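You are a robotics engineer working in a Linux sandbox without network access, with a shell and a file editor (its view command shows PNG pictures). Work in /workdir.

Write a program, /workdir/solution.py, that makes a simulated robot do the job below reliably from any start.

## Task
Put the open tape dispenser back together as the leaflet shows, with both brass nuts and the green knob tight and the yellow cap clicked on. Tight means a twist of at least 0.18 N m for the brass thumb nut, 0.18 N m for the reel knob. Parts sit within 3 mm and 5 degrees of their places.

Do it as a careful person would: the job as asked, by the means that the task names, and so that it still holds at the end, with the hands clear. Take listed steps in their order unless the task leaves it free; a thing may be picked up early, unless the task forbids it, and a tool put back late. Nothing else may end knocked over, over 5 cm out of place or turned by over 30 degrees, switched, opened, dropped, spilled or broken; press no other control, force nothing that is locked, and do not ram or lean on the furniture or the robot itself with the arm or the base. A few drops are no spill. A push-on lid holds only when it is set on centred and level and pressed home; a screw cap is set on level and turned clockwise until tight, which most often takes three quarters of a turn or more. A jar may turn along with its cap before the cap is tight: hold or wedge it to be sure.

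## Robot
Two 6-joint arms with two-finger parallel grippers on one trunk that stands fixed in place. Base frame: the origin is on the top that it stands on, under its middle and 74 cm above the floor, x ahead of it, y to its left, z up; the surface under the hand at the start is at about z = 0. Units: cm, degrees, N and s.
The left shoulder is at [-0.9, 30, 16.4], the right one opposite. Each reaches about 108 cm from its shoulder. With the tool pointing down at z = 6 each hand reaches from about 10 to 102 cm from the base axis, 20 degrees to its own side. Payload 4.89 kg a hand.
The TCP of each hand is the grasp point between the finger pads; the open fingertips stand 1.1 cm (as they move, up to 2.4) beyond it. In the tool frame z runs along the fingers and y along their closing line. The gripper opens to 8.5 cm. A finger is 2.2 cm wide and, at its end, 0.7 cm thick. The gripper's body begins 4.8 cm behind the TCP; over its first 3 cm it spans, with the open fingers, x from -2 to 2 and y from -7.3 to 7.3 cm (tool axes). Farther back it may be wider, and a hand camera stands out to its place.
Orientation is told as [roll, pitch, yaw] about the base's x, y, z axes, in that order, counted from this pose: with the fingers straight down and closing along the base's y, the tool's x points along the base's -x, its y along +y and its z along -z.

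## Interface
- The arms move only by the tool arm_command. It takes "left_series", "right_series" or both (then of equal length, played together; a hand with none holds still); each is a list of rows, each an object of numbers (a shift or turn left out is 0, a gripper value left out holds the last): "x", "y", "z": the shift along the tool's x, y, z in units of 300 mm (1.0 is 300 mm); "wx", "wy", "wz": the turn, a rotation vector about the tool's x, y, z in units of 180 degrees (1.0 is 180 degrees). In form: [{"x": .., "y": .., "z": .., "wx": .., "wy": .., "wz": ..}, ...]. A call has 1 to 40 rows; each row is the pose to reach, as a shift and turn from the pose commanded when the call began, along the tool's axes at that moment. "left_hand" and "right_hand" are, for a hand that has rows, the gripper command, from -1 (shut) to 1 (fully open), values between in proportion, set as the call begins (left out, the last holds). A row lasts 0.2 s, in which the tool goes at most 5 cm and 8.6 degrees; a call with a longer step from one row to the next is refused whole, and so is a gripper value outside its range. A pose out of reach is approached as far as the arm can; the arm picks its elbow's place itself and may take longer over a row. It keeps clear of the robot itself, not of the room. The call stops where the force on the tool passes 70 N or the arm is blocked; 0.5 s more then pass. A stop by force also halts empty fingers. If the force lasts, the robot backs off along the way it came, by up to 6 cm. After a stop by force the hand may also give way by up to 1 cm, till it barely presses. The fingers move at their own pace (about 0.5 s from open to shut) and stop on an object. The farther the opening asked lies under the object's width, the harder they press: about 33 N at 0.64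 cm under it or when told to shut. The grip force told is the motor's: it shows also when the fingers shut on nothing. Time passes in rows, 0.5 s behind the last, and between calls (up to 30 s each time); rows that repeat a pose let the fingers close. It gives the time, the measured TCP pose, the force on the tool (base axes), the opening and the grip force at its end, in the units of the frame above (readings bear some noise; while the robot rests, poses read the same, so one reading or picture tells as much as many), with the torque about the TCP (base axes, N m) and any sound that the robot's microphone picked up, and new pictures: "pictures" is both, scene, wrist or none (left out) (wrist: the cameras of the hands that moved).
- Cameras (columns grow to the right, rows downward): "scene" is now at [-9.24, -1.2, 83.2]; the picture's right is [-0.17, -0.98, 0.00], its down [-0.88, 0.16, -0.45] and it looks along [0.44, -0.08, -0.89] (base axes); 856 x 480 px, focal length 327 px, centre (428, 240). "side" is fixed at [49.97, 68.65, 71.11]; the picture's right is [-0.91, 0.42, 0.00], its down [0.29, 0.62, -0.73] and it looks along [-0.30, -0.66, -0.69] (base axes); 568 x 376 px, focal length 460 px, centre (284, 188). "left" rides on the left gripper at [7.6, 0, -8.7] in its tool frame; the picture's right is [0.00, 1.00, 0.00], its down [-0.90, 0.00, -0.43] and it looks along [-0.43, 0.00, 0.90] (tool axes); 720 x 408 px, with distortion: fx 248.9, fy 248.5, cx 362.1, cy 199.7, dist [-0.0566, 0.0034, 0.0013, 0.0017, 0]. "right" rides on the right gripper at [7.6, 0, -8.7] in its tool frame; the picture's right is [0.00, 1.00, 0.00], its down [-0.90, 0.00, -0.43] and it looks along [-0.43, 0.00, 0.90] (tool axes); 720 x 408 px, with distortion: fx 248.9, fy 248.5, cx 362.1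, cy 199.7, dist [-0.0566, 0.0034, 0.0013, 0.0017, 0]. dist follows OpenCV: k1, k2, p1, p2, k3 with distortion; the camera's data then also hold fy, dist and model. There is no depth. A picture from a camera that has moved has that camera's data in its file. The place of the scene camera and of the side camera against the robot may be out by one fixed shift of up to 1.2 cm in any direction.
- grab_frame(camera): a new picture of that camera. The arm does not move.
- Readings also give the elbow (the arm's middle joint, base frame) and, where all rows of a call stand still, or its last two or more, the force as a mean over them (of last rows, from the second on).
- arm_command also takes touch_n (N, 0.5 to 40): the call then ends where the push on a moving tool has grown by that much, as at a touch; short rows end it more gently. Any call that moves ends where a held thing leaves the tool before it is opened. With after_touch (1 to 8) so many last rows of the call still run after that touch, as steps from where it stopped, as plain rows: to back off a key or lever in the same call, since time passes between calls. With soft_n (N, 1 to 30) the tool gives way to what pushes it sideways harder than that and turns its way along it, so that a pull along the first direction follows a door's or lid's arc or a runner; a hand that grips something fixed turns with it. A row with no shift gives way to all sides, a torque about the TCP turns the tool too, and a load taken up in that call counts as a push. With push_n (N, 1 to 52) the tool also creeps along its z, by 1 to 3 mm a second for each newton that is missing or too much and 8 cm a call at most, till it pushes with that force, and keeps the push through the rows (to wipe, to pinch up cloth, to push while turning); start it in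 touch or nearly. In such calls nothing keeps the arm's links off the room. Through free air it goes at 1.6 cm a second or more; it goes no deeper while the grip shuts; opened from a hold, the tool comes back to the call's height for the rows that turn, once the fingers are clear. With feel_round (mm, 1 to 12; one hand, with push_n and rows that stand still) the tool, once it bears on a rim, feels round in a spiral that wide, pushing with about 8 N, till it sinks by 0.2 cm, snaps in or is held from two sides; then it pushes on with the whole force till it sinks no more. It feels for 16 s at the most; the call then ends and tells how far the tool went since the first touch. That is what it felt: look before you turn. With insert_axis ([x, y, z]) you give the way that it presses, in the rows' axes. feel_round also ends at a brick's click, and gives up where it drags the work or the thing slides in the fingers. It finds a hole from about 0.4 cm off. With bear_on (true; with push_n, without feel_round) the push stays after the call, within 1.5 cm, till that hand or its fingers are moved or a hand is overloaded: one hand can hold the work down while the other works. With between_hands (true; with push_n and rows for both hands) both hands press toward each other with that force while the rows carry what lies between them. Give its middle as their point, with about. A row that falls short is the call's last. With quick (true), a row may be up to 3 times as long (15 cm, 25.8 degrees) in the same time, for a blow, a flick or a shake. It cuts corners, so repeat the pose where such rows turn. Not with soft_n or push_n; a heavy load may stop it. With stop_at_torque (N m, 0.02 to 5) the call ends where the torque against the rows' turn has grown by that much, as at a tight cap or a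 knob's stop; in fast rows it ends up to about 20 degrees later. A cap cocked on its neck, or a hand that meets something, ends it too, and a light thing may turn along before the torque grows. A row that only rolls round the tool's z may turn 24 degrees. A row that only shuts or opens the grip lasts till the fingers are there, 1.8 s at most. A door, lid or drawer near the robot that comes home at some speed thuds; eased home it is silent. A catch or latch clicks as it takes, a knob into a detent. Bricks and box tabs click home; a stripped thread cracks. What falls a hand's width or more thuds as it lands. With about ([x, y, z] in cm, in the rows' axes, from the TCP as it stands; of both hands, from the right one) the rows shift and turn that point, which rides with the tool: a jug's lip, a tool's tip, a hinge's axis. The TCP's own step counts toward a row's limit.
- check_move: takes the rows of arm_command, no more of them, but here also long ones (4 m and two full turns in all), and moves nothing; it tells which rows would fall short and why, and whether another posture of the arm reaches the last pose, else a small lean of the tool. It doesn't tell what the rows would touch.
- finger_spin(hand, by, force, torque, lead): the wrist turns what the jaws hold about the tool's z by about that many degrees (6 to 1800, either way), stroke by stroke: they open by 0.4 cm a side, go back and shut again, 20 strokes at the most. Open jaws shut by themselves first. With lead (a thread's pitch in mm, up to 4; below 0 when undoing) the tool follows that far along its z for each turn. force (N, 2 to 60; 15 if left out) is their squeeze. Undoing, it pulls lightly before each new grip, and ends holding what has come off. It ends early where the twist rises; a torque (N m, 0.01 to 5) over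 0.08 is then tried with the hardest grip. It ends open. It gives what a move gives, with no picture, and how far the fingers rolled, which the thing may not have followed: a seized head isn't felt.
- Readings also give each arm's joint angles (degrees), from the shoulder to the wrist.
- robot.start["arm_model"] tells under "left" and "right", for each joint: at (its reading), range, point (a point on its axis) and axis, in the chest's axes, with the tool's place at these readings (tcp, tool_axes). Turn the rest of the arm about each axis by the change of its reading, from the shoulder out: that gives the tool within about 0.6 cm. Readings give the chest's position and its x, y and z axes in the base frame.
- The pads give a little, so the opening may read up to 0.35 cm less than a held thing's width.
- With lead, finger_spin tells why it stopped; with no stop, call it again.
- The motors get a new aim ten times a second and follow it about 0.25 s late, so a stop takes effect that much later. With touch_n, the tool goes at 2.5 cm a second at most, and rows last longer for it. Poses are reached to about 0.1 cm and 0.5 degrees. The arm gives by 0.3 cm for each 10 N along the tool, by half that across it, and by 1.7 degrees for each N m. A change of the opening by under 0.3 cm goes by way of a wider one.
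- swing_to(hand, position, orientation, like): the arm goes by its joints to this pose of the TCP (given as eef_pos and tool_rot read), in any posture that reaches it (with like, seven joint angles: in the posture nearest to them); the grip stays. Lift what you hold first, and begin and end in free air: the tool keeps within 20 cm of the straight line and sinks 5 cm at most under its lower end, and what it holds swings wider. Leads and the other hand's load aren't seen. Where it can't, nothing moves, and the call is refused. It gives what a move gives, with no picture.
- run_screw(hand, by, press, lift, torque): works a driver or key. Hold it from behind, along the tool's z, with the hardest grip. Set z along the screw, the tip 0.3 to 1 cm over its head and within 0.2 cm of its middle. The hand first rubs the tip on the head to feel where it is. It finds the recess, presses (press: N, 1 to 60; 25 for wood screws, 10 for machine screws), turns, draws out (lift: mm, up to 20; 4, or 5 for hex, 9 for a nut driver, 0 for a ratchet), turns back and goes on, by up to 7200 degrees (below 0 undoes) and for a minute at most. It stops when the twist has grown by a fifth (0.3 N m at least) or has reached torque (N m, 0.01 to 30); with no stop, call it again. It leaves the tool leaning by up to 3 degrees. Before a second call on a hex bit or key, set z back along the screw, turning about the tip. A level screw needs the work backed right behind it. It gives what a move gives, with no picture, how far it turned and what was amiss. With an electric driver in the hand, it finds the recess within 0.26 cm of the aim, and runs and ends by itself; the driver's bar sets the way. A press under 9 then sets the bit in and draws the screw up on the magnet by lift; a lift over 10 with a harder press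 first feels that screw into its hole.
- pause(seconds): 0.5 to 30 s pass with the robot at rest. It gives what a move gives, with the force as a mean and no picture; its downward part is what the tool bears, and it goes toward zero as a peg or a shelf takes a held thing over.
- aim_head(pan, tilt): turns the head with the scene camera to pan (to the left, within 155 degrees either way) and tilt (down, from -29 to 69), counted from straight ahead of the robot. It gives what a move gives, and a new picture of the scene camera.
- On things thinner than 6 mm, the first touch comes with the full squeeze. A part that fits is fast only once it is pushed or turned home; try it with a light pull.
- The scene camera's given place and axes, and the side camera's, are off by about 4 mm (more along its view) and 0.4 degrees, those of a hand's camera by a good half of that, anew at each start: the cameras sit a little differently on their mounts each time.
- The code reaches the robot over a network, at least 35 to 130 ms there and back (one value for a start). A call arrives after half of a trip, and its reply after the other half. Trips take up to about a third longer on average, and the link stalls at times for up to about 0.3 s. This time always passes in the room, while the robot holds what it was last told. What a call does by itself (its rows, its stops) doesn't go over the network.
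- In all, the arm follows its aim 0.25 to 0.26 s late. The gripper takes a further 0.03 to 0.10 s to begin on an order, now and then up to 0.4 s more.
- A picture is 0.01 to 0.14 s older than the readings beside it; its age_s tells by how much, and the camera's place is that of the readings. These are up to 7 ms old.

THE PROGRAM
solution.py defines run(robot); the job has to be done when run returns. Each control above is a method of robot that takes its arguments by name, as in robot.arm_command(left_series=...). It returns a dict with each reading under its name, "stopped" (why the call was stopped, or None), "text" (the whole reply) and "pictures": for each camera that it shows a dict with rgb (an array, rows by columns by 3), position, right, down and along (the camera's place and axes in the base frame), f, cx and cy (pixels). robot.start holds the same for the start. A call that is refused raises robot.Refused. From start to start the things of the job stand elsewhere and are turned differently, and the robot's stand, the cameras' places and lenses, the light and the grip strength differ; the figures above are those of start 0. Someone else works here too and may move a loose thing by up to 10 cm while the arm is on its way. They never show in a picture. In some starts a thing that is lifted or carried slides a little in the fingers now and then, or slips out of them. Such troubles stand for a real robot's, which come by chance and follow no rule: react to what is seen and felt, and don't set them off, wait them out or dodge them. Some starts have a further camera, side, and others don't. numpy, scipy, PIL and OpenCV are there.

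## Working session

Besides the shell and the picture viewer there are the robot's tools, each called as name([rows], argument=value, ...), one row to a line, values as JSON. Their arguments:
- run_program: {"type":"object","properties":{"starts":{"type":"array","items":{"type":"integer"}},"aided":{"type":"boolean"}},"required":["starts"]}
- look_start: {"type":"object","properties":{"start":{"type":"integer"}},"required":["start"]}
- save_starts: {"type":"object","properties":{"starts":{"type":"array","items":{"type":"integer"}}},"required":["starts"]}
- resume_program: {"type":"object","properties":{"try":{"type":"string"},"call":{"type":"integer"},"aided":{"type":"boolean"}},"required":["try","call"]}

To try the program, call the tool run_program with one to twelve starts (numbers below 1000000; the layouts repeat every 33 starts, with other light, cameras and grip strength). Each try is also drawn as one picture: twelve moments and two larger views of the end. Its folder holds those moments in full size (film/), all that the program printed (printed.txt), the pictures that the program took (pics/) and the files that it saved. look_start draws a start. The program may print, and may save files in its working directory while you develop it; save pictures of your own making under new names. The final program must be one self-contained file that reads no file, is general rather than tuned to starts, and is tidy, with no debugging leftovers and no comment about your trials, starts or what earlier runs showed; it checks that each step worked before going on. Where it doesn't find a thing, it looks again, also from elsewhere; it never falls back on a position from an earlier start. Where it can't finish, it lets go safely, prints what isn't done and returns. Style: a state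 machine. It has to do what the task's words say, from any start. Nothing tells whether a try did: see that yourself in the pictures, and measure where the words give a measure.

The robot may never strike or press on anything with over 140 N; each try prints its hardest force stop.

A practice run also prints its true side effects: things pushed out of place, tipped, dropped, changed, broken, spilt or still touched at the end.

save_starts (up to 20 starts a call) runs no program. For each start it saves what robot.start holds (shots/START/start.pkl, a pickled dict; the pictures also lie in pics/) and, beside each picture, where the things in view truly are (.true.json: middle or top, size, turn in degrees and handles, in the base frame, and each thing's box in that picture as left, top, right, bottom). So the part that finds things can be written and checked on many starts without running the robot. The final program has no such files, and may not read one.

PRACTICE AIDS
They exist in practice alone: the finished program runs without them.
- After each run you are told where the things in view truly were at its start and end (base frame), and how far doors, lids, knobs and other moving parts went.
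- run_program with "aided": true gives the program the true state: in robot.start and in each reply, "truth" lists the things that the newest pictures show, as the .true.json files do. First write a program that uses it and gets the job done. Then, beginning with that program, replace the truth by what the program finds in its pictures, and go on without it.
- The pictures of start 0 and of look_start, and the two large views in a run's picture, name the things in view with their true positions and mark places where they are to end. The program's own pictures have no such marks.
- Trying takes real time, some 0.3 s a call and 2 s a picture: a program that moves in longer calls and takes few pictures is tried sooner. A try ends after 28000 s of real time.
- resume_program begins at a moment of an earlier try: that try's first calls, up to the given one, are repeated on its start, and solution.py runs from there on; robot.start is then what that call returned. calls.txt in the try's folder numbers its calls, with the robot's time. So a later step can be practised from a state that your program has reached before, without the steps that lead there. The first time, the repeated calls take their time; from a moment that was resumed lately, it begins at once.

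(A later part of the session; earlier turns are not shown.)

run_program(starts=[0,1,3,9,17,26], aided=true)

```text
start 0: the program ran to its end; ended at 31 s after 33 calls; force stops 0; side effects: none; picture: runs/006_start0/film.png
truly, at the start (base frame, cm): open dispenser case middle [34.0, -14.5, 5.6], turned -93.0 degrees; brass bush middle [30.1, 10.6, 1.3], turned -6.0 degrees; pillar sleeve middle [45.8, 30.3, 2.0], turned 55.0 degrees; brass bush middle [15.2, 23.9, 0.5], turned -153.0 degrees; pillar sleeve middle [14.9, 0.2, 2.0], turned 136.0 degrees; ribbed feed roller middle [45.3, 1.8, 1.2], turned 90.0 degrees; rubber pinch roller middle [20.5, -5.8, 1.5], turned -11.0 degrees; bridge bar middle [40.7, 12.0, 2.3], turned 0.0 degrees; guide spool middle [47.5, -6.1, 2.0], turned -128.0 degrees; reel hub middle [15.6, -26.4, 2.3], turned -110.0 degrees; small tape roll middle [50.3, -46.7, 1.0], turned 9.0 degrees; reel flange middle [33.0, -49.1, 0.8], turned -124.0 degrees; brass thumb nut middle [10.5, -9.6, 0.8], turned -176.0 degrees; brass thumb nut middle [12.2, -14.4, 0.8], turned -52.0 degrees; shaft cap middle [40.1, -37.2, 0.7], turned 19.0 degrees; reel knob middle [22.0, -42.9, 0.8], turned -119.0 degrees
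truly, at the end (base frame, cm): open dispenser case middle [34.0, -14.5, 5.6], turned -93.0 degrees; brass bush middle [30.1, 10.6, 1.3], turned -6.0 degrees; pillar sleeve middle [45.8, 30.3, 2.0], turned 55.0 degrees; brass bush middle [15.2, 23.9, 0.5], turned -153.0 degrees; pillar sleeve middle [14.9, 0.2, 2.0], turned 136.0 degrees; ribbed feed roller middle [45.3, 1.8, 1.2], turned 90.0 degrees; rubber pinch roller middle [20.5, -5.8, 1.5], turned -11.0 degrees; bridge bar middle [40.7, 12.0, 2.3], turned 0.0 degrees; guide spool middle [47.5, -6.1, 2.0], turned -128.0 degrees; reel hub middle [15.6, -26.4, 2.3], turned -110.0 degrees; small tape roll middle [50.3, -46.7, 1.0], turned 9.0 degrees; reel flange middle [33.0, -49.1, 0.8], turned -124.0 degrees; brass thumb nut middle [10.5, -9.6, 0.8], turned -176.0 degrees; brass thumb nut middle [12.2, -14.4, 0.8], turned -52.0 degrees; shaft cap middle [40.1, -37.2, 0.7], turned 19.0 degrees; reel knob middle [22.0, -42.9, 0.8], turned -119.0 degrees
d': -0.93} -> [ 33.98 -16.95  32.  ] [0.1, 22.0, 42.1] F[-1.  -0.1  0.2] T[ 0.   -0.01  0.01] w0.28 g0 
view 2 left
view 3 right
  9.2 [23 4.0] arm_co l n=10 {'left_hand': -0.93, 'right_hand': -0.93} -> [46.99 24.99 33.11] [-0.2, 12.1, 14.9] F[-0.4  0.3 -0.1] T[-0.01 -0.02  0.02] w0.39 g0 
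  9.2 [23 4.0] arm_co r n=10 {'left_hand': -0.93, 'right_hand': -0.93} -> [ 47.09 -24.98  32.97] [0.2, 12.1, -14.7] F[0.7 0.4 0.9] T[ 0.    0.   -0.04] w0.28 g0 
view 4 left
view 5 right
  12.4 [32 5.4] arm_co l n=11 {'left_hand': -0.93, 'right_hand': -0.93} -> [38.01 57.98 26.95] [0.2, 16.0, 88.1] F[ 0.3  0.5 -0.4] T[0.   0.03 0.03] w0.39 g0 
  12.4 [32 5.4] arm_co r n=11 {'left_hand': -0.93, 'right_hand': -0.93} -> [ 37.87 -57.99  27.11] [0.1, 15.8, -87.9] F[ 0.2 -0.3 -0.3] T[-0.01  0.04 -0.02] w0.28 g0 
view 6 left
view 7 right
  15.4 [41 4.7] arm_co l n=10 {'left_hand': -0.93, 'right_hand': -0.93} -> [37.97 37.93 26.85] [0.1, 14.2, 150.0] F[ 0.9  0.6 -0.7] T[ 0.01  0.   -0.01] w0.39 g0 
  15.4 [41 4.7] arm_co r n=10 {'left_hand': -0.93, 'right_hand': -0.93} -> [ 38.05 -38.1   26.89] [0.0, 14.1, -149.9] F[ 0.3 -0.6 -0.6] T[0.   0.02 0.07] w0.28 g0 
view 8 left
view 9 right
real 45.23984146118164
  18.6 [50 5.1] arm_co l n=10 {'quick': True} -> [42.14 11.86 20.09] [0.0, 0.1, -0.2] F[ 0.1 -0.2 -1.3] T[0.02 0.   0.  ] w0.39 g0 
  19.8 [53 2.8] arm_co l n=3 {} -> [42.02 11.76  9.99] [0.0, 0.1, 0.0] F[ 0.3  0.1 -1.3] T[ 0.02  0.01 -0.03] w0.39 g0 
view 10 left
  21.2 [58 2.5] arm_co l n=3 {} -> [41.92 11.94  9.93] [-0.1, 0.0, 0.0] F[0. 0. 0.] T[-0.04  0.    0.02] w0.39 g0 
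view 11 left
  22.6 [62 2.3] arm_co l n=3 {} -> [42.03 11.95  9.93] [-0.1, 0.0, 0.0] F[-0.3 -0.1  0. ] T[0.   0.02 0.01] w0.39 g0 
view 12 left
  24.0 [65 1.6] arm_co l n=3 {} -> [41.98 11.95  9.98] [-0.1, 0.0, 0.0] F[-0.1 -0.3  0. ] T[ 0.01  0.02 -0.03] w0.39 g0 
view 13 left
  25.4 [69 1.7] arm_co l n=3 {} -> [41.95 11.95 10.04] [-0.1, 0.1, 0.0] F[-0.2  0.2 -0.1] T[0. 0. 0.] w0.39 g0 
view 14 left
  26.9 [74 2.8] arm_co l n=3 {} -> [41.94 11.94  9.99] [-0.1, 0.1, 0.0] F[-0.4 -0.7  0. ] T[-0.02  0.02 -0.04] w0.39 g0 
view 15 left
  28.3 [78 2.4] arm_co l n=3 {} -> [42.01 11.89  9.99] [-0.1, 0.1, 0.0] F[ 0.6 -0.5  0.1] T[-0.04 -0.01  0.01] w0.39 g0 
view 16 left
  29.7 [83 2.3] arm_co l n=3 {} -> [41.98 11.87 10.07] [-0.1, 0.0, 0.0] F[-0.2  1.  -0.6] T[ 0.02 -0.01 -0.01] w0.39 g0 
view 17 left
  31.1 [86 1.6] arm_co l n=3 {} -> [41.97 11.88 10.03] [-0.1, 0.1, 0.0] F[ 0.3  0.3 -0.2] T[0. 0. 0.] w0.39 g0

start 1: the program ran to its end; ended at 16 s after 15 calls; force stops 0; side effects: none; picture: runs/006_start1/film.png
truly, at the start (base frame, cm): open dispenser case middle [34.4, 13.0, 5.6], turned -94.0 degrees; brass bush middle [34.1, 40.2, 1.3], turned 136.0 degrees; pillar sleeve middle [20.2, 35.1, 2.0], turned -37.0 degrees; brass bush middle [6.5, 28.9, 0.5], turned 120.0 degrees; pillar sleeve middle [17.5, 23.8, 2.0], turned 47.0 degrees; ribbed feed roller middle [15.6, 54.2, 1.5], turned -141.0 degrees; rubber pinch roller middle [18.7, 18.2, 1.5], turned 140.0 degrees; bridge bar middle [40.7, 42.0, 2.3], turned 0.0 degrees; guide spool middle [17.9, 11.3, 2.0], turned 101.0 degrees; reel hub middle [39.9, -6.9, 2.3], turned -90.0 degrees; small tape roll middle [42.1, -21.4, 1.0], turned 16.0 degrees; reel flange middle [15.8, -15.4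, 0.8], turned -169.0 degrees; brass thumb nut middle [34.9, 59.3, 0.8], turned 55.0 degrees; brass thumb nut middle [47.1, 16.2, 0.8], turned -82.0 degrees; shaft cap middle [31.5, -7.0, 0.7], turned 80.0 degrees; reel knob middle [29.2, -17.4, 0.8], turned 38.0 degrees
truly, at the end (base frame, cm): open dispenser case middle [34.4, 13.0, 5.6], turned -94.0 degrees; brass bush middle [34.1, 40.2, 1.3], turned 136.0 degrees; pillar sleeve middle [20.2, 35.1, 2.0], turned -37.0 degrees; brass bush middle [6.5, 28.9, 0.5], turned 120.0 degrees; pillar sleeve middle [17.5, 23.8, 2.0], turned 47.0 degrees; ribbed feed roller middle [15.6, 54.2, 1.5], turned -141.0 degrees; rubber pinch roller middle [18.7, 18.2, 1.5], turned 140.0 degrees; bridge bar middle [40.7, 42.0, 2.3], turned 0.0 degrees; guide spool middle [17.9, 11.3, 2.0], turned 101.0 degrees; reel hub middle [39.9, -6.9, 2.3], turned -90.0 degrees; small tape roll middle [42.1, -21.4, 1.0], turned 16.0 degrees; reel flange middle [15.8, -15.4, 0.8], turned -169.0 degrees; brass thumb nut middle [34.9, 59.3, 0.8], turned 55.0 degrees; brass thumb nut middle [47.1, 16.2, 0.8], turned -82.0 degrees; shaft cap middle [31.5, -7.0, 0.7], turned 80.0 degrees; reel knob middle [29.2, -17.4, 0.8], turned 38.0 degrees
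  4.2 [7 7.2] arm_co l n=18 {'left_hand': -0.93, 'right_hand': -0.93} -> [28.21 13.93 28.01] [0.0, 11.1, -93.1] F[-0.2 -0.5  0.2] T[-0.02 -0.01 -0.02] w0.32 g0 
  4.2 [7 7.2] arm_co r n=18 {'left_hand': -0.93, 'right_hand': -0.93} -> [ 28.1  -13.98  27.9 ] [-0.1, 10.8, 92.9] F[ 0.   0.4 -0.3] T[0.02 0.03 0.01] w0.26 g0 
view 0 left
view 1 right
  6.8 [15 3.8] arm_co l n=9 {'left_hand': -0.93, 'right_hand': -0.93} -> [33.93 17.   32.04] [0.0, 22.0, -41.9] F[-1.   0.6 -0.1] T[0.   0.01 0.  ] w0.32 g0 
  6.8 [15 3.8] arm_co r n=9 {'left_hand': -0.93, 'right_hand': -0.93} -> [ 34.01 -16.91  31.9 ] [-0.1, 21.9, 42.2] F[0.  0.6 0.4] T[ 0.03  0.   -0.03] w0.26 g0 
view 2 left
view 3 right
  9.7 [24 4.2] arm_co l n=10 {'left_hand': -0.93, 'right_hand': -0.93} -> [46.94 24.92 33.12] [0.2, 12.2, 15.1] F[ 0.8 -0.4 -0.2] T[ 0.03 -0.01  0.01] w0.32 g0 
  9.7 [24 4.2] arm_co r n=10 {'left_hand': -0.93, 'right_hand': -0.93} -> [ 47.03 -24.95  32.9 ] [-0.1, 12.0, -15.0] F[1.  0.7 0.1] T[0.01 0.01 0.01] w0.26 g0 
view 4 left
view 5 right
  12.7 [34 4.9] arm_co l n=11 {'left_hand': -0.93, 'right_hand': -0.93} -> [38.01 58.09 26.88] [0.2, 16.0, 88.1] F[ 1.4  1.  -0.1] T[-0.01 -0.02  0.  ] w0.32 g0 
  12.7 [34 4.9] arm_co r n=11 {'left_hand': -0.93, 'right_hand': -0.93} -> [ 37.95 -57.88  26.83] [0.1, 16.1, -88.1] F[-0.6 -0.1  0.3] T[ 0.01 -0.03 -0.01] w0.26 g0 
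view 6 left
view 7 right
  15.5 [43 4.5] arm_co l n=10 {'left_hand': -0.93, 'right_hand': -0.93} -> [38.03 38.   26.89] [0.1, 13.9, 150.1] F[ 0.7  0.1 -1. ] T[-0.02  0.02  0.  ] w0.32 g0 
  15.5 [43 4.5] arm_co r n=10 {'left_hand': -0.93, 'right_hand': -0.93} -> [ 37.86 -38.02  26.95] [0.1, 13.9, -149.6] F[-0.1  0.2  0. ] T[ 0.04  0.   -0.01] w0.26 g0 
view 8 left
view 9 right
real 46.74385738372803

start 3: the program ran to its end; ended at 15 s after 15 calls; force stops 0; side effects: none; picture: runs/006_start3/film.png
truly, at the start (base frame, cm): open dispenser case middle [33.6, 4.1, 5.6], turned -91.0 degrees; brass bush middle [44.6, 50.0, 0.5], turned 14.0 degrees; pillar sleeve middle [19.0, 21.9, 2.0], turned -67.0 degrees; brass bush middle [34.6, 27.5, 1.3], turned 179.0 degrees; pillar sleeve middle [29.3, 34.4, 2.8], turned -114.0 degrees; ribbed feed roller middle [30.3, 43.6, 2.3], turned 39.0 degrees; rubber pinch roller middle [36.1, 47.5, 1.2], turned 10.0 degrees; bridge bar middle [40.7, 32.0, 2.3], turned 0.0 degrees; guide spool middle [46.3, 8.9, 2.0], turned -108.0 degrees; reel hub middle [43.5, -17.1, 2.3], turned -84.0 degrees; small tape roll middle [41.0, -30.5, 1.0], turned -19.0 degrees; reel flange middle [13.3, -5.3, 0.8], turned -84.0 degrees; brass thumb nut middle [27.1, -13.4, 0.8], turned 140.0 degrees; brass thumb nut middle [24.7, 21.1, 1.6], turned -49.0 degrees; shaft cap middle [21.7, 8.9, 0.7], turned 50.0 degrees; reel knob middle [49.6, 19.5, 0.8], turned -65.0 degrees
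truly, at the end (base frame, cm): open dispenser case middle [33.6, 4.1, 5.6], turned -91.0 degrees; brass bush middle [44.6, 50.0, 0.5], turned 14.0 degrees; pillar sleeve middle [19.0, 21.9, 2.0], turned -67.0 degrees; brass bush middle [34.6, 27.5, 1.3], turned 179.0 degrees; pillar sleeve middle [29.3, 34.4, 2.8], turned -114.0 degrees; ribbed feed roller middle [30.3, 43.6, 2.3], turned 39.0 degrees; rubber pinch roller middle [36.1, 47.5, 1.2], turned 10.0 degrees; bridge bar middle [40.7, 32.0, 2.3], turned 0.0 degrees; guide spool middle [46.3, 8.9, 2.0], turned -108.0 degrees; reel hub middle [43.5, -17.1, 2.3], turned -84.0 degrees; small tape roll middle [41.0, -30.5, 1.0], turned -19.0 degrees; reel flange middle [13.3, -5.3, 0.8], turned -84.0 degrees; brass thumb nut middle [27.1, -13.4, 0.8], turned 140.0 degrees; brass thumb nut middle [24.7, 21.1, 1.6], turned -49.0 degrees; shaft cap middle [21.7, 8.9, 0.7], turned 50.0 degrees; reel knob middle [49.6, 19.5, 0.8], turned -65.0 degrees
  3.4 [6 5.5] arm_co l n=14 {'left_hand': -0.93, 'right_hand': -0.93} -> [27.92 14.08 27.98] [0.2, 11.1, -92.8] F[ 0.  -0.1 -0.3] T[ 0.02 -0.01 -0.01] w0.25 g0 
  3.4 [6 5.5] arm_co r n=14 {'left_hand': -0.93, 'right_hand': -0.93} -> [ 28.01 -13.98  27.9 ] [0.0, 11.1, 93.1] F[ 0.4 -0.3 -0.3] T[ 0.    0.03 -0.01] w0.21 g0 
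view 0 left
view 1 right
  6.1 [14 4.1] arm_co l n=9 {'left_hand': -0.93, 'right_hand': -0.93} -> [33.88 17.1  32.03] [0.0, 21.9, -41.8] F[ 0.  -0.2  0.6] T[ 0.02 -0.02  0.  ] w0.25 g0 
  6.1 [14 4.1] arm_co r n=9 {'left_hand': -0.93, 'right_hand': -0.93} -> [ 33.95 -17.03  31.97] [-0.2, 22.0, 41.8] F[-0.1 -0.6  0.4] T[-0.04 -0.04  0.04] w0.21 g0 
view 2 left
view 3 right
  8.9 [23 4.2] arm_co l n=10 {'left_hand': -0.93, 'right_hand': -0.93} -> [47.18 25.14 33.02] [0.0, 12.1, 15.0] F[-0.6 -0.3 -0.1] T[-0.01 -0.01  0.03] w0.25 g0 
  8.9 [23 4.2] arm_co r n=10 {'left_hand': -0.93, 'right_hand': -0.93} -> [ 47.03 -25.09  33.12] [0.0, 12.1, -14.9] F[-0.5 -1.   0. ] T[ 0.   -0.01 -0.01] w0.21 g0 
view 4 left
view 5 right
  12.0 [32 5.1] arm_co l n=11 {'left_hand': -0.93, 'right_hand': -0.93} -> [37.96 58.06 26.86] [-0.2, 16.1, 87.8] F[ 0.9 -0.4  0.9] T[-0.01  0.03 -0.05] w0.25 g0 
  12.0 [32 5.1] arm_co r n=11 {'left_hand': -0.93, 'right_hand': -0.93} -> [ 38.15 -57.78  26.9 ] [0.3, 16.0, -87.9] F[-0.4 -0.4 -0.5] T[ 0.02  0.02 -0.02] w0.21 g0 
view 6 left
view 7 right
  14.8 [40 4.4] arm_co l n=10 {'left_hand': -0.93, 'right_hand': -0.93} -> [38.03 38.03 26.87] [0.0, 13.9, 150.2] F[-0.2  0.4  0.4] T[ 0.01  0.01 -0.01] w0.25 g0 
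  14.8 [40 4.4] arm_co r n=10 {'left_hand': -0.93, 'right_hand': -0.93} -> [ 38.02 -37.96  26.88] [0.0, 14.1, -149.9] F[-0.1  0.3 -0.6] T[-0.04  0.04  0.01] w0.21 g0 
view 8 left
view 9 right
real 44.37739539146423

start 9: the program ran to its end; ended at 16 s after 15 calls; force stops 0; side effects: none; picture: runs/006_start9/film.png
truly, at the start (base frame, cm): open dispenser case middle [25.8, -2.3, 5.6], turned 93.0 degrees; brass bush middle [29.0, 30.6, 1.3], turned -82.0 degrees; pillar sleeve middle [21.9, 33.8, 2.0], turned 159.0 degrees; brass bush middle [44.5, 37.8, 0.8], turned -27.0 degrees; pillar sleeve middle [30.8, 26.7, 2.8], turned 119.0 degrees; ribbed feed roller middle [35.3, 22.2, 2.3], turned 56.0 degrees; rubber pinch roller middle [16.8, 27.6, 1.5], turned 59.0 degrees; bridge bar middle [40.7, 32.0, 2.3], turned 0.0 degrees; guide spool middle [23.4, -36.8, 2.0], turned -47.0 degrees; reel hub middle [44.5, -5.4, 2.3], turned -122.0 degrees; small tape roll middle [39.4, -27.8, 1.0], turned 94.0 degrees; reel flange middle [24.6, -25.1, 0.8], turned -127.0 degrees; brass thumb nut middle [48.3, 16.4, 0.8], turned 144.0 degrees; brass thumb nut middle [29.6, 41.4, 1.6], turned -36.0 degrees; shaft cap middle [57.2, -29.1, 0.7], turned -136.0 degrees; reel knob middle [37.7, 7.3, 0.8], turned 88.0 degrees
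truly, at the end (base frame, cm): open dispenser case middle [25.8, -2.3, 5.6], turned 93.0 degrees; brass bush middle [29.0, 30.6, 1.3], turned -82.0 degrees; pillar sleeve middle [21.9, 33.8, 2.0], turned 159.0 degrees; brass bush middle [44.5, 37.8, 0.8], turned -27.0 degrees; pillar sleeve middle [30.8, 26.7, 2.8], turned 119.0 degrees; ribbed feed roller middle [35.3, 22.2, 2.3], turned 56.0 degrees; rubber pinch roller middle [16.8, 27.6, 1.5], turned 59.0 degrees; bridge bar middle [40.7, 32.0, 2.3], turned 0.0 degrees; guide spool middle [23.4, -36.8, 2.0], turned -47.0 degrees; reel hub middle [44.5, -5.4, 2.3], turned -122.0 degrees; small tape roll middle [39.4, -27.8, 1.0], turned 94.0 degrees; reel flange middle [24.6, -25.1, 0.8], turned -127.0 degrees; brass thumb nut middle [48.3, 16.4, 0.8], turned 144.0 degrees; brass thumb nut middle [29.6, 41.4, 1.6], turned -36.0 degrees; shaft cap middle [57.2, -29.1, 0.7], turned -136.0 degrees; reel knob middle [37.7, 7.3, 0.8], turned 88.0 degrees
  3.4 [6 6.0] arm_co l n=14 {'left_hand': -0.93, 'right_hand': -0.93} -> [27.93 14.   28.02] [-0.1, 10.9, -93.1] F[ 0.  -0.9 -0.5] T[0.01 0.02 0.01] w0.41 g0 
  3.4 [6 6.0] arm_co r n=14 {'left_hand': -0.93, 'right_hand': -0.93} -> [ 28.   -14.13  27.95] [-0.2, 11.0, 93.0] F[-0.2 -0.2 -0.2] T[ 0.01 -0.02  0.05] w0.35 g0 
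view 0 left
view 1 right
  6.3 [15 4.2] arm_co l n=9 {'left_hand': -0.93, 'right_hand': -0.93} -> [34.02 17.02 32.05] [-0.2, 22.1, -42.0] F[ 0.4 -0.2  0.3] T[0.   0.01 0.02] w0.41 g0 
  6.3 [15 4.2] arm_co r n=9 {'left_hand': -0.93, 'right_hand': -0.93} -> [ 33.95 -16.95  32.05] [0.1, 22.0, 41.8] F[ 0.8 -0.7 -0.5] T[-0.01  0.01  0.03] w0.35 g0 
view 2 left
view 3 right
  9.2 [24 4.5] arm_co l n=10 {'left_hand': -0.93, 'right_hand': -0.93} -> [47.03 24.99 32.93] [-0.1, 12.0, 15.1] F[-0.3 -0.5 -0.6] T[0.03 0.04 0.  ] w0.41 g0 
  9.2 [24 4.5] arm_co r n=10 {'left_hand': -0.93, 'right_hand': -0.93} -> [ 47.06 -24.97  33.07] [0.1, 12.3, -14.9] F[-0.1  0.  -0.7] T[0.03 0.01 0.01] w0.35 g0 
view 4 left
view 5 right
  12.3 [33 4.8] arm_co l n=11 {'left_hand': -0.93, 'right_hand': -0.93} -> [37.89 57.96 26.9 ] [0.1, 16.0, 88.1] F[-0.5 -0.1  0.5] T[ 0.03 -0.04 -0.01] w0.41 g0 
  12.3 [33 4.8] arm_co r n=11 {'left_hand': -0.93, 'right_hand': -0.93} -> [ 37.96 -57.78  26.99] [0.1, 15.9, -87.8] F[0.1 0.  0.3] T[ 0.01  0.   -0.01] w0.35 g0 
view 6 left
view 7 right
  15.3 [43 4.6] arm_co l n=10 {'left_hand': -0.93, 'right_hand': -0.93} -> [38.1  38.02 27.07] [0.3, 14.1, 150.1] F[ 0.8 -0.4 -0.4] T[ 0.    0.02 -0.02] w0.41 g0 
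  15.3 [43 4.6] arm_co r n=10 {'left_hand': -0.93, 'right_hand': -0.93} -> [ 37.99 -38.01  27.02] [0.0, 14.0, -149.8] F[-0.4  0.3 -0.5] T[-0.01 -0.01 -0.01] w0.35 g0 
view 8 left
view 9 right
real 46.977078676223755

start 17: the program ran to its end; ended at 17 s after 15 calls; force stops 0; side effects: none; picture: runs/006_start17/film.png
truly, at the start (base frame, cm): open dispenser case middle [30.0, 14.8, 5.6], turned 177.0 degrees; brass bush middle [27.3, 54.5, 1.3], turned -88.0 degrees; pillar sleeve middle [21.7, 44.6, 0.7], turned 91.0 degrees; brass bush middle [29.1, 59.7, 0.5], turned 82.0 degrees; pillar sleeve middle [30.8, 26.9, 0.7], turned 4.0 degrees; ribbed feed roller middle [16.3, 28.6, 1.5], turned 14.0 degrees; rubber pinch roller middle [27.9, 34.7, 2.3], turned 6.0 degrees; bridge bar middle [40.7, 42.0, 2.3], turned 0.0 degrees; guide spool middle [22.8, 2.1, 2.0], turned 82.0 degrees; reel hub middle [15.0, -22.8, 2.3], turned 16.0 degrees; small tape roll middle [38.2, -17.4, 1.0], turned 180.0 degrees; reel flange middle [53.8, -17.1, 0.8], turned 175.0 degrees; brass thumb nut middle [44.9, 23.4, 0.8], turned -110.0 degrees; brass thumb nut middle [34.0, 43.4, 1.6], turned 44.0 degrees; shaft cap middle [43.6, 3.3, 0.7], turned 152.0 degrees; reel knob middle [38.7, -4.0, 0.8], turned 98.0 degrees
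truly, at the end (base frame, cm): open dispenser case middle [30.0, 14.8, 5.6], turned 177.0 degrees; brass bush middle [27.3, 54.5, 1.3], turned -88.0 degrees; pillar sleeve middle [21.7, 44.6, 0.7], turned 91.0 degrees; brass bush middle [29.1, 59.7, 0.5], turned 82.0 degrees; pillar sleeve middle [30.8, 26.9, 0.7], turned 4.0 degrees; ribbed feed roller middle [16.3, 28.6, 1.5], turned 14.0 degrees; rubber pinch roller middle [27.9, 34.7, 2.3], turned 6.0 degrees; bridge bar middle [40.7, 42.0, 2.3], turned 0.0 degrees; guide spool middle [22.8, 2.1, 2.0], turned 82.0 degrees; reel hub middle [15.0, -22.8, 2.3], turned 16.0 degrees; small tape roll middle [38.2, -17.4, 1.0], turned 180.0 degrees; reel flange middle [53.8, -17.1, 0.8], turned 175.0 degrees; brass thumb nut middle [44.9, 23.4, 0.8], turned -110.0 degrees; brass thumb nut middle [34.0, 43.4, 1.6], turned 44.0 degrees; shaft cap middle [43.6, 3.3, 0.7], turned 152.0 degrees; reel knob middle [38.7, -4.0, 0.8], turned 98.0 degrees
  4.2 [7 6.9] arm_co l n=18 {'left_hand': -0.93, 'right_hand': -0.93} -> [27.88 14.14 28.03] [0.1, 11.1, -93.1] F[ 0.4 -0.2  0.4] T[-0.01  0.01  0.02] w0.30 g0 
  4.2 [7 6.9] arm_co r n=18 {'left_hand': -0.93, 'right_hand': -0.93} -> [ 27.98 -14.03  28.02] [0.1, 11.0, 93.1] F[ 0.1  0.3 -0.7] T[ 0.02  0.   -0.01] w0.24 g0 
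view 0 left
view 1 right
  7.2 [16 4.2] arm_co l n=9 {'left_hand': -0.93, 'right_hand': -0.93} -> [33.84 16.95 31.9 ] [0.0, 21.9, -42.1] F[-0.2 -0.4 -0.1] T[0.01 0.02 0.  ] w0.30 g0 
  7.2 [16 4.2] arm_co r n=9 {'left_hand': -0.93, 'right_hand': -0.93} -> [ 34.03 -16.97  31.88] [-0.2, 21.8, 41.8] F[ 0.1  1.2 -0.8] T[ 0.   -0.02  0.01] w0.24 g0 
view 2 left
view 3 right
  10.1 [25 4.4] arm_co l n=10 {'left_hand': -0.93, 'right_hand': -0.93} -> [46.87 25.15 32.97] [-0.2, 11.9, 15.1] F[-0.3 -0.5 -0.1] T[-0.01 -0.01 -0.01] w0.30 g0 
  10.1 [25 4.4] arm_co r n=10 {'left_hand': -0.93, 'right_hand': -0.93} -> [ 47.04 -24.95  32.94] [-0.2, 12.0, -15.0] F[ 0.5 -0.6  0.4] T[ 0.01  0.   -0.01] w0.24 g0 
view 4 left
view 5 right
  13.2 [34 5.2] arm_co l n=11 {'left_hand': -0.93, 'right_hand': -0.93} -> [38.04 57.93 26.86] [-0.2, 16.0, 87.8] F[-0.3  1.   0.6] T[0.02 0.04 0.02] w0.30 g0 
  13.2 [34 5.2] arm_co r n=11 {'left_hand': -0.93, 'right_hand': -0.93} -> [ 38.11 -57.92  26.92] [-0.1, 16.1, -87.9] F[0.6 0.2 0.4] T[ 0.02 -0.02  0.  ] w0.24 g0 
view 6 left
view 7 right
  16.2 [44 4.5] arm_co l n=10 {'left_hand': -0.93, 'right_hand': -0.93} -> [37.97 37.94 27.08] [0.1, 13.9, 150.1] F[-0.6  0.4  0. ] T[ 0.01  0.01 -0.03] w0.30 g0 
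  16.2 [44 4.5] arm_co r n=10 {'left_hand': -0.93, 'right_hand': -0.93} -> [ 38.04 -37.98  26.95] [0.0, 13.9, -150.0] F[-0.1  0.2  0.3] T[0.03 0.   0.04] w0.24 g0 
view 8 left
view 9 right
real 48.20930790901184

start 26: the program ran to its end; ended at 16 s after 15 calls; force stops 0; side effects: none; picture: runs/006_start26/film.png
truly, at the start (base frame, cm): open dispenser case middle [32.3, -5.3, 5.6], turned -176.0 degrees; brass bush middle [16.8, 21.7, 0.5], turned -104.0 degrees; pillar sleeve middle [48.4, 0.7, 2.0], turned -94.0 degrees; brass bush middle [39.5, 8.9, 0.8], turned 15.0 degrees; pillar sleeve middle [24.4, 38.0, 2.0], turned -1.0 degrees; ribbed feed roller middle [17.7, 30.6, 1.5], turned 173.0 degrees; rubber pinch roller middle [39.2, 42.9, 1.5], turned -43.0 degrees; bridge bar middle [40.7, 22.0, 2.3], turned 0.0 degrees; guide spool middle [18.1, -9.3, 2.0], turned -96.0 degrees; reel hub middle [24.9, -27.2, 2.3], turned 103.0 degrees; small tape roll middle [56.4, -39.1, 1.0], turned 89.0 degrees; reel flange middle [21.0, -41.4, 0.8], turned 23.0 degrees; brass thumb nut middle [32.5, 11.0, 1.6], turned 144.0 degrees; brass thumb nut middle [38.2, 31.7, 1.6], turned -93.0 degrees; shaft cap middle [35.1, -17.8, 0.7], turned 3.0 degrees; reel knob middle [44.2, -47.0, 0.8], turned 52.0 degrees
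truly, at the end (base frame, cm): open dispenser case middle [32.3, -5.3, 5.6], turned -176.0 degrees; brass bush middle [16.8, 21.7, 0.5], turned -104.0 degrees; pillar sleeve middle [48.4, 0.7, 2.0], turned -94.0 degrees; brass bush middle [39.5, 8.9, 0.8], turned 15.0 degrees; pillar sleeve middle [24.4, 38.0, 2.0], turned -1.0 degrees; ribbed feed roller middle [17.7, 30.6, 1.5], turned 173.0 degrees; rubber pinch roller middle [39.2, 42.9, 1.5], turned -43.0 degrees; bridge bar middle [40.7, 22.0, 2.3], turned 0.0 degrees; guide spool middle [18.1, -9.3, 2.0], turned -96.0 degrees; reel hub middle [24.9, -27.2, 2.3], turned 103.0 degrees; small tape roll middle [56.4, -39.1, 1.0], turned 89.0 degrees; reel flange middle [21.0, -41.4, 0.8], turned 23.0 degrees; brass thumb nut middle [32.5, 11.0, 1.6], turned 144.0 degrees; brass thumb nut middle [38.2, 31.7, 1.6], turned -93.0 degrees; shaft cap middle [35.1, -17.8, 0.7], turned 3.0 degrees; reel knob middle [44.2, -47.0, 0.8], turned 52.0 degrees
  3.4 [6 5.9] arm_co l n=14 {'left_hand': -0.93, 'right_hand': -0.93} -> [27.95 13.92 27.94] [0.0, 10.8, -93.2] F[0.  0.8 0.4] T[0.   0.01 0.01] w0.19 g0 
  3.4 [6 5.9] arm_co r n=14 {'left_hand': -0.93, 'right_hand': -0.93} -> [ 28.1  -14.01  27.97] [-0.2, 10.8, 93.1] F[ 0.3 -0.2 -0.7] T[0.02 0.01 0.  ] w0.26 g0 
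view 0 left
view 1 right
  6.2 [15 4.2] arm_co l n=9 {'left_hand': -0.93, 'right_hand': -0.93} -> [34.06 17.01 32.02] [-0.1, 21.9, -42.1] F[-0.8 -0.2  0. ] T[ 0.    0.02 -0.03] w0.19 g0 
  6.2 [15 4.2] arm_co r n=9 {'left_hand': -0.93, 'right_hand': -0.93} -> [ 33.96 -17.04  31.97] [0.2, 21.9, 42.1] F[ 0.3  0.6 -0.2] T[ 0.01  0.03 -0.01] w0.26 g0 
view 2 left
view 3 right
  9.2 [25 4.5] arm_co l n=10 {'left_hand': -0.93, 'right_hand': -0.93} -> [47.   24.99 33.  ] [-0.1, 12.1, 15.0] F[-0.7 -0.6 -0.6] T[-0.01 -0.02 -0.01] w0.19 g0 
  9.2 [25 4.5] arm_co r n=10 {'left_hand': -0.93, 'right_hand': -0.93} -> [ 46.98 -24.95  32.99] [-0.2, 11.9, -14.9] F[0.1 0.3 0.6] T[-0.04  0.    0.  ] w0.26 g0 
view 4 left
view 5 right
  12.4 [35 5.4] arm_co l n=11 {'left_hand': -0.93, 'right_hand': -0.93} -> [38.04 57.87 27.09] [-0.1, 15.9, 88.0] F[-0.3  0.1  0.4] T[ 0.01 -0.01 -0.03] w0.19 g0 
  12.4 [35 5.4] arm_co r n=11 {'left_hand': -0.93, 'right_hand': -0.93} -> [ 37.99 -58.01  26.97] [0.0, 16.1, -88.0] F[-0.8 -0.5 -1. ] T[-0.01 -0.01  0.01] w0.26 g0 
view 6 left
view 7 right
  15.3 [45 5.0] arm_co l n=10 {'left_hand': -0.93, 'right_hand': -0.93} -> [37.98 38.04 26.98] [0.3, 14.0, 150.1] F[ 0.8  0.3 -1. ] T[ 0.02 -0.01  0.  ] w0.19 g0 
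  15.3 [45 5.0] arm_co r n=10 {'left_hand': -0.93, 'right_hand': -0.93} -> [ 37.97 -37.96  26.92] [-0.2, 14.0, -150.2] F[0.4 0.7 0.6] T[ 0.01  0.   -0.01] w0.26 g0 
view 8 left
view 9 right
real 50.097206115722656
```

```bash
cd /workdir; ls runs; cat runs/006*/printed.txt | cut -c1-200; grep real runs/*/printed.txt
```

```text
003_start0
004_start0
005_start0
006_start0
006_start1
006_start17
006_start26
006_start3
006_start9
  3.4 [6 5.4] arm_co l n=14 {'left_hand': -0.93, 'right_hand': -0.93} -> [27.91 13.99 27.99] [0.0, 10.8, -93.0] F[ 0.4 -0.8  0.4] T[ 0.01 -0.01  0.02] w0.39 g0 
  3.4 [6 5.4] arm_co r n=14 {'left_hand': -0.93, 'right_hand': -0.93} -> [ 27.95 -14.14  27.91] [0.1, 11.2, 93.0] F[-0.1  0.5 -0.6] T[ 0.02  0.03 -0.01] w0.28 g0 
view 0 left
view 1 right
  6.2 [14 4.1] arm_co l n=9 {'left_hand': -0.93, 'right_hand': -0.93} -> [34.   16.98 31.96] [0.1, 22.0, -41.9] F[-0.4 -0.2 -0.3] T[0.03 0.   0.02] w0.39 g0 
  6.2 [14 4.1] arm_co r n=9 {'left_hand': -0.93, 'right_hand': -0.93} -> [ 33.98 -16.95  32.  ] [0.1, 22.0, 42.1] F[-1.  -0.1  0.2] T[ 0.   -0.01  0.01] w0.28 g0 
view 2 left
view 3 right
  9.2 [23 4.0] arm_co l n=10 {'left_hand': -0.93, 'right_hand': -0.93} -> [46.99 24.99 33.11] [-0.2, 12.1, 14.9] F[-0.4  0.3 -0.1] T[-0.01 -0.02  0.02] w0.39 g0 
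  9.2 [23 4.0] arm_co r n=10 {'left_hand': -0.93, 'right_hand': -0.93} -> [ 47.09 -24.98  32.97] [0.2, 12.1, -14.7] F[0.7 0.4 0.9] T[ 0.    0.   -0.04] w0.28 g0 
view 4 left
view 5 right
  12.4 [32 5.4] arm_co l n=11 {'left_hand': -0.93, 'right_hand': -0.93} -> [38.01 57.98 26.95] [0.2, 16.0, 88.1] F[ 0.3  0.5 -0.4] T[0.   0.03 0.03] w0.39 g0 
  12.4 [32 5.4] arm_co r n=11 {'left_hand': -0.93, 'right_hand': -0.93} -> [ 37.87 -57.99  27.11] [0.1, 15.8, -87.9] F[ 0.2 -0.3 -0.3] T[-0.01  0.04 -0.02] w0.28 g0 
view 6 left
view 7 right
  15.4 [41 4.7] arm_co l n=10 {'left_hand': -0.93, 'right_hand': -0.93} -> [37.97 37.93 26.85] [0.1, 14.2, 150.0] F[ 0.9  0.6 -0.7] T[ 0.01  0.   -0.01] w0.39 g0 
  15.4 [41 4.7] arm_co r n=10 {'left_hand': -0.93, 'right_hand': -0.93} -> [ 38.05 -38.1   26.89] [0.0, 14.1, -149.9] F[ 0.3 -0.6 -0.6] T[0.   0.02 0.07] w0.28 g0 
view 8 left
view 9 right
real 45.23984146118164
  18.6 [50 5.1] arm_co l n=10 {'quick': True} -> [42.14 11.86 20.09] [0.0, 0.1, -0.2] F[ 0.1 -0.2 -1.3] T[0.02 0.   0.  ] w0.39 g0 
  19.8 [53 2.8] arm_co l n=3 {} -> [42.02 11.76  9.99] [0.0, 0.1, 0.0] F[ 0.3  0.1 -1.3] T[ 0.02  0.01 -0.03] w0.39 g0 
view 10 left
  21.2 [58 2.5] arm_co l n=3 {} -> [41.92 11.94  9.93] [-0.1, 0.0, 0.0] F[0. 0. 0.] T[-0.04  0.    0.02] w0.39 g0 
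view 11 left
  22.6 [62 2.3] arm_co l n=3 {} -> [42.03 11.95  9.93] [-0.1, 0.0, 0.0] F[-0.3 -0.1  0. ] T[0.   0.02 0.01] w0.39 g0 
view 12 left
  24.0 [65 1.6] arm_co l n=3 {} -> [41.98 11.95  9.98] [-0.1, 0.0, 0.0] F[-0.1 -0.3  0. ] T[ 0.01  0.02 -0.03] w0.39 g0 
view 13 left
  25.4 [69 1.7] arm_co l n=3 {} -> [41.95 11.95 10.04] [-0.1, 0.1, 0.0] F[-0.2  0.2 -0.1] T[0. 0. 0.] w0.39 g0 
view 14 left
  26.9 [74 2.8] arm_co l n=3 {} -> [41.94 11.94  9.99] [-0.1, 0.1, 0.0] F[-0.4 -0.7  0. ] T[-0.02  0.02 -0.04] w0.39 g0 
view 15 left
  28.3 [78 2.4] arm_co l n=3 {} -> [42.01 11.89  9.99] [-0.1, 0.1, 0.0] F[ 0.6 -0.5  0.1] T[-0.04 -0.01  0.01] w0.39 g0 
view 16 left
  29.7 [83 2.3] arm_co l n=3 {} -> [41.98 11.87 10.07] [-0.1, 0.0, 0.0] F[-0.2  1.  -0.6] T[ 0.02 -0.01 -0.01] w0.39 g0 
view 17 left
  31.1 [86 1.6] arm_co l n=3 {} -> [41.97 11.88 10.03] [-0.1, 0.1, 0.0] F[ 0.3  0.3 -0.2] T[0. 0. 0.] w0.39 g0 
  4.2 [7 7.2] arm_co l n=18 {'left_hand': -0.93, 'right_hand': -0.93} -> [28.21 13.93 28.01] [0.0, 11.1, -93.1] F[-0.2 -0.5  0.2] T[-0.02 -0.01 -0.02] w0.32 g0 
  4.2 [7 7.2] arm_co r n=18 {'left_hand': -0.93, 'right_hand': -0.93} -> [ 28.1  -13.98  27.9 ] [-0.1, 10.8, 92.9] F[ 0.   0.4 -0.3] T[0.02 0.03 0.01] w0.26 g0 
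view 0 left
view 1 right
  6.8 [15 3.8] arm_co l n=9 {'left_hand': -0.93, 'right_hand': -0.93} -> [33.93 17.   32.04] [0.0, 22.0, -41.9] F[-1.   0.6 -0.1] T[0.   0.01 0.  ] w0.32 g0 
  6.8 [15 3.8] arm_co r n=9 {'left_hand': -0.93, 'right_hand': -0.93} -> [ 34.01 -16.91  31.9 ] [-0.1, 21.9, 42.2] F[0.  0.6 0.4] T[ 0.03  0.   -0.03] w0.26 g0 
view 2 left
view 3 right
  9.7 [24 4.2] arm_co l n=10 {'left_hand': -0.93, 'right_hand': -0.93} -> [46.94 24.92 33.12] [0.2, 12.2, 15.1] F[ 0.8 -0.4 -0.2] T[ 0.03 -0.01  0.01] w0.32 g0 
  9.7 [24 4.2] arm_co r n=10 {'left_hand': -0.93, 'right_hand': -0.93} -> [ 47.03 -24.95  32.9 ] [-0.1, 12.0, -15.0] F[1.  0.7 0.1] T[0.01 0.01 0.01] w0.26 g0 
view 4 left
view 5 right
  12.7 [34 4.9] arm_co l n=11 {'left_hand': -0.93, 'right_hand': -0.93} -> [38.01 58.09 26.88] [0.2, 16.0, 88.1] F[ 1.4  1.  -0.1] T[-0.01 -0.02  0.  ] w0.32 g0 
  12.7 [34 4.9] arm_co r n=11 {'left_hand': -0.93, 'right_hand': -0.93} -> [ 37.95 -57.88  26.83] [0.1, 16.1, -88.1] F[-0.6 -0.1  0.3] T[ 0.01 -0.03 -0.01] w0.26 g0 
view 6 left
view 7 right
  15.5 [43 4.5] arm_co l n=10 {'left_hand': -0.93, 'right_hand': -0.93} -> [38.03 38.   26.89] [0.1, 13.9, 150.1] F[ 0.7  0.1 -1. ] T[-0.02  0.02  0.  ] w0.32 g0 
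  15.5 [43 4.5] arm_co r n=10 {'left_hand': -0.93, 'right_hand': -0.93} -> [ 37.86 -38.02  26.95] [0.1, 13.9, -149.6] F[-0.1  0.2  0. ] T[ 0.04  0.   -0.01] w0.26 g0 
view 8 left
view 9 right
real 46.74385738372803
  4.2 [7 6.9] arm_co l n=18 {'left_hand': -0.93, 'right_hand': -0.93} -> [27.88 14.14 28.03] [0.1, 11.1, -93.1] F[ 0.4 -0.2  0.4] T[-0.01  0.01  0.02] w0.30 g0 
  4.2 [7 6.9] arm_co r n=18 {'left_hand': -0.93, 'right_hand': -0.93} -> [ 27.98 -14.03  28.02] [0.1, 11.0, 93.1] F[ 0.1  0.3 -0.7] T[ 0.02  0.   -0.01] w0.24 g0 
view 0 left
view 1 right
  7.2 [16 4.2] arm_co l n=9 {'left_hand': -0.93, 'right_hand': -0.93} -> [33.84 16.95 31.9 ] [0.0, 21.9, -42.1] F[-0.2 -0.4 -0.1] T[0.01 0.02 0.  ] w0.30 g0 
  7.2 [16 4.2] arm_co r n=9 {'left_hand': -0.93, 'right_hand': -0.93} -> [ 34.03 -16.97  31.88] [-0.2, 21.8, 41.8] F[ 0.1  1.2 -0.8] T[ 0.   -0.02  0.01] w0.24 g0 
view 2 left
view 3 right
  10.1 [25 4.4] arm_co l n=10 {'left_hand': -0.93, 'right_hand': -0.93} -> [46.87 25.15 32.97] [-0.2, 11.9, 15.1] F[-0.3 -0.5 -0.1] T[-0.01 -0.01 -0.01] w0.30 g0 
  10.1 [25 4.4] arm_co r n=10 {'left_hand': -0.93, 'right_hand': -0.93} -> [ 47.04 -24.95  32.94] [-0.2, 12.0, -15.0] F[ 0.5 -0.6  0.4] T[ 0.01  0.   -0.01] w0.24 g0 
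view 4 left
view 5 right
  13.2 [34 5.2] arm_co l n=11 {'left_hand': -0.93, 'right_hand': -0.93} -> [38.04 57.93 26.86] [-0.2, 16.0, 87.8] F[-0.3  1.   0.6] T[0.02 0.04 0.02] w0.30 g0 
  13.2 [34 5.2] arm_co r n=11 {'left_hand': -0.93, 'right_hand': -0.93} -> [ 38.11 -57.92  26.92] [-0.1, 16.1, -87.9] F[0.6 0.2 0.4] T[ 0.02 -0.02  0.  ] w0.24 g0 
view 6 left
view 7 right
  16.2 [44 4.5] arm_co l n=10 {'left_hand': -0.93, 'right_hand': -0.93} -> [37.97 37.94 27.08] [0.1, 13.9, 150.1] F[-0.6  0.4  0. ] T[ 0.01  0.01 -0.03] w0.30 g0 
  16.2 [44 4.5] arm_co r n=10 {'left_hand': -0.93, 'right_hand': -0.93} -> [ 38.04 -37.98  26.95] [0.0, 13.9, -150.0] F[-0.1  0.2  0.3] T[0.03 0.   0.04] w0.24 g0 
view 8 left
view 9 right
real 48.20930790901184
  3.4 [6 5.9] arm_co l n=14 {'left_hand': -0.93, 'right_hand': -0.93} -> [27.95 13.92 27.94] [0.0, 10.8, -93.2] F[0.  0.8 0.4] T[0.   0.01 0.01] w0.19 g0 
  3.4 [6 5.9] arm_co r n=14 {'left_hand': -0.93, 'right_hand': -0.93} -> [ 28.1  -14.01  27.97] [-0.2, 10.8, 93.1] F[ 0.3 -0.2 -0.7] T[0.02 0.01 0.  ] w0.26 g0 
view 0 left
view 1 right
  6.2 [15 4.2] arm_co l n=9 {'left_hand': -0.93, 'right_hand': -0.93} -> [34.06 17.01 32.02] [-0.1, 21.9, -42.1] F[-0.8 -0.2  0. ] T[ 0.    0.02 -0.03] w0.19 g0 
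  6.2 [15 4.2] arm_co r n=9 {'left_hand': -0.93, 'right_hand': -0.93} -> [ 33.96 -17.04  31.97] [0.2, 21.9, 42.1] F[ 0.3  0.6 -0.2] T[ 0.01  0.03 -0.01] w0.26 g0 
view 2 left
view 3 right
  9.2 [25 4.5] arm_co l n=10 {'left_hand': -0.93, 'right_hand': -0.93} -> [47.   24.99 33.  ] [-0.1, 12.1, 15.0] F[-0.7 -0.6 -0.6] T[-0.01 -0.02 -0.01] w0.19 g0 
  9.2 [25 4.5] arm_co r n=10 {'left_hand': -0.93, 'right_hand': -0.93} -> [ 46.98 -24.95  32.99] [-0.2, 11.9, -14.9] F[0.1 0.3 0.6] T[-0.04  0.    0.  ] w0.26 g0 
view 4 left
view 5 right
  12.4 [35 5.4] arm_co l n=11 {'left_hand': -0.93, 'right_hand': -0.93} -> [38.04 57.87 27.09] [-0.1, 15.9, 88.0] F[-0.3  0.1  0.4] T[ 0.01 -0.01 -0.03] w0.19 g0 
  12.4 [35 5.4] arm_co r n=11 {'left_hand': -0.93, 'right_hand': -0.93} -> [ 37.99 -58.01  26.97] [0.0, 16.1, -88.0] F[-0.8 -0.5 -1. ] T[-0.01 -0.01  0.01] w0.26 g0 
view 6 left
view 7 right
  15.3 [45 5.0] arm_co l n=10 {'left_hand': -0.93, 'right_hand': -0.93} -> [37.98 38.04 26.98] [0.3, 14.0, 150.1] F[ 0.8  0.3 -1. ] T[ 0.02 -0.01  0.  ] w0.19 g0 
  15.3 [45 5.0] arm_co r n=10 {'left_hand': -0.93, 'right_hand': -0.93} -> [ 37.97 -37.96  26.92] [-0.2, 14.0, -150.2] F[0.4 0.7 0.6] T[ 0.01  0.   -0.01] w0.26 g0 
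view 8 left
view 9 right
real 50.097206115722656
  3.4 [6 5.5] arm_co l n=14 {'left_hand': -0.93, 'right_hand': -0.93} -> [27.92 14.08 27.98] [0.2, 11.1, -92.8] F[ 0.  -0.1 -0.3] T[ 0.02 -0.01 -0.01] w0.25 g0 
  3.4 [6 5.5] arm_co r n=14 {'left_hand': -0.93, 'right_hand': -0.93} -> [ 28.01 -13.98  27.9 ] [0.0, 11.1, 93.1] F[ 0.4 -0.3 -0.3] T[ 0.    0.03 -0.01] w0.21 g0 
view 0 left
view 1 right
  6.1 [14 4.1] arm_co l n=9 {'left_hand': -0.93, 'right_hand': -0.93} -> [33.88 17.1  32.03] [0.0, 21.9, -41.8] F[ 0.  -0.2  0.6] T[ 0.02 -0.02  0.  ] w0.25 g0 
  6.1 [14 4.1] arm_co r n=9 {'left_hand': -0.93, 'right_hand': -0.93} -> [ 33.95 -17.03  31.97] [-0.2, 22.0, 41.8] F[-0.1 -0.6  0.4] T[-0.04 -0.04  0.04] w0.21 g0 
view 2 left
view 3 right
  8.9 [23 4.2] arm_co l n=10 {'left_hand': -0.93, 'right_hand': -0.93} -> [47.18 25.14 33.02] [0.0, 12.1, 15.0] F[-0.6 -0.3 -0.1] T[-0.01 -0.01  0.03] w0.25 g0 
  8.9 [23 4.2] arm_co r n=10 {'left_hand': -0.93, 'right_hand': -0.93} -> [ 47.03 -25.09  33.12] [0.0, 12.1, -14.9] F[-0.5 -1.   0. ] T[ 0.   -0.01 -0.01] w0.21 g0 
view 4 left
view 5 right
  12.0 [32 5.1] arm_co l n=11 {'left_hand': -0.93, 'right_hand': -0.93} -> [37.96 58.06 26.86] [-0.2, 16.1, 87.8] F[ 0.9 -0.4  0.9] T[-0.01  0.03 -0.05] w0.25 g0 
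  12.0 [32 5.1] arm_co r n=11 {'left_hand': -0.93, 'right_hand': -0.93} -> [ 38.15 -57.78  26.9 ] [0.3, 16.0, -87.9] F[-0.4 -0.4 -0.5] T[ 0.02  0.02 -0.02] w0.21 g0 
view 6 left
view 7 right
  14.8 [40 4.4] arm_co l n=10 {'left_hand': -0.93, 'right_hand': -0.93} -> [38.03 38.03 26.87] [0.0, 13.9, 150.2] F[-0.2  0.4  0.4] T[ 0.01  0.01 -0.01] w0.25 g0 
  14.8 [40 4.4] arm_co r n=10 {'left_hand': -0.93, 'right_hand': -0.93} -> [ 38.02 -37.96  26.88] [0.0, 14.1, -149.9] F[-0.1  0.3 -0.6] T[-0.04  0.04  0.01] w0.21 g0 
view 8 left
view 9 right
real 44.37739539146423
  3.4 [6 6.0] arm_co l n=14 {'left_hand': -0.93, 'right_hand': -0.93} -> [27.93 14.   28.02] [-0.1, 10.9, -93.1] F[ 0.  -0.9 -0.5] T[0.01 0.02 0.01] w0.41 g0 
  3.4 [6 6.0] arm_co r n=14 {'left_hand': -0.93, 'right_hand': -0.93} -> [ 28.   -14.13  27.95] [-0.2, 11.0, 93.0] F[-0.2 -0.2 -0.2] T[ 0.01 -0.02  0.05] w0.35 g0 
view 0 left
view 1 right
  6.3 [15 4.2] arm_co l n=9 {'left_hand': -0.93, 'right_hand': -0.93} -> [34.02 17.02 32.05] [-0.2, 22.1, -42.0] F[ 0.4 -0.2  0.3] T[0.   0.01 0.02] w0.41 g0 
  6.3 [15 4.2] arm_co r n=9 {'left_hand': -0.93, 'right_hand': -0.93} -> [ 33.95 -16.95  32.05] [0.1, 22.0, 41.8] F[ 0.8 -0.7 -0.5] T[-0.01  0.01  0.03] w0.35 g0 
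view 2 left
view 3 right
  9.2 [24 4.5] arm_co l n=10 {'left_hand': -0.93, 'right_hand': -0.93} -> [47.03 24.99 32.93] [-0.1, 12.0, 15.1] F[-0.3 -0.5 -0.6] T[0.03 0.04 0.  ] w0.41 g0 
  9.2 [24 4.5] arm_co r n=10 {'left_hand': -0.93, 'right_hand': -0.93} -> [ 47.06 -24.97  33.07] [0.1, 12.3, -14.9] F[-0.1  0.  -0.7] T[0.03 0.01 0.01] w0.35 g0 
view 4 left
view 5 right
  12.3 [33 4.8] arm_co l n=11 {'left_hand': -0.93, 'right_hand': -0.93} -> [37.89 57.96 26.9 ] [0.1, 16.0, 88.1] F[-0.5 -0.1  0.5] T[ 0.03 -0.04 -0.01] w0.41 g0 
  12.3 [33 4.8] arm_co r n=11 {'left_hand': -0.93, 'right_hand': -0.93} -> [ 37.96 -57.78  26.99] [0.1, 15.9, -87.8] F[0.1 0.  0.3] T[ 0.01  0.   -0.01] w0.35 g0 
view 6 left
view 7 right
  15.3 [43 4.6] arm_co l n=10 {'left_hand': -0.93, 'right_hand': -0.93} -> [38.1  38.02 27.07] [0.3, 14.1, 150.1] F[ 0.8 -0.4 -0.4] T[ 0.    0.02 -0.02] w0.41 g0 
  15.3 [43 4.6] arm_co r n=10 {'left_hand': -0.93, 'right_hand': -0.93} -> [ 37.99 -38.01  27.02] [0.0, 14.0, -149.8] F[-0.4  0.3 -0.5] T[-0.01 -0.01 -0.01] w0.35 g0 
view 8 left
view 9 right
real 46.977078676223755
runs/006_start0/printed.txt:real 45.23984146118164
runs/006_start1/printed.txt:real 46.74385738372803
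runs/006_start17/printed.txt:real 48.20930790901184
runs/006_start26/printed.txt:real 50.097206115722656
runs/006_start3/printed.txt:real 44.37739539146423
runs/006_start9/printed.txt:real 46.977078676223755
```

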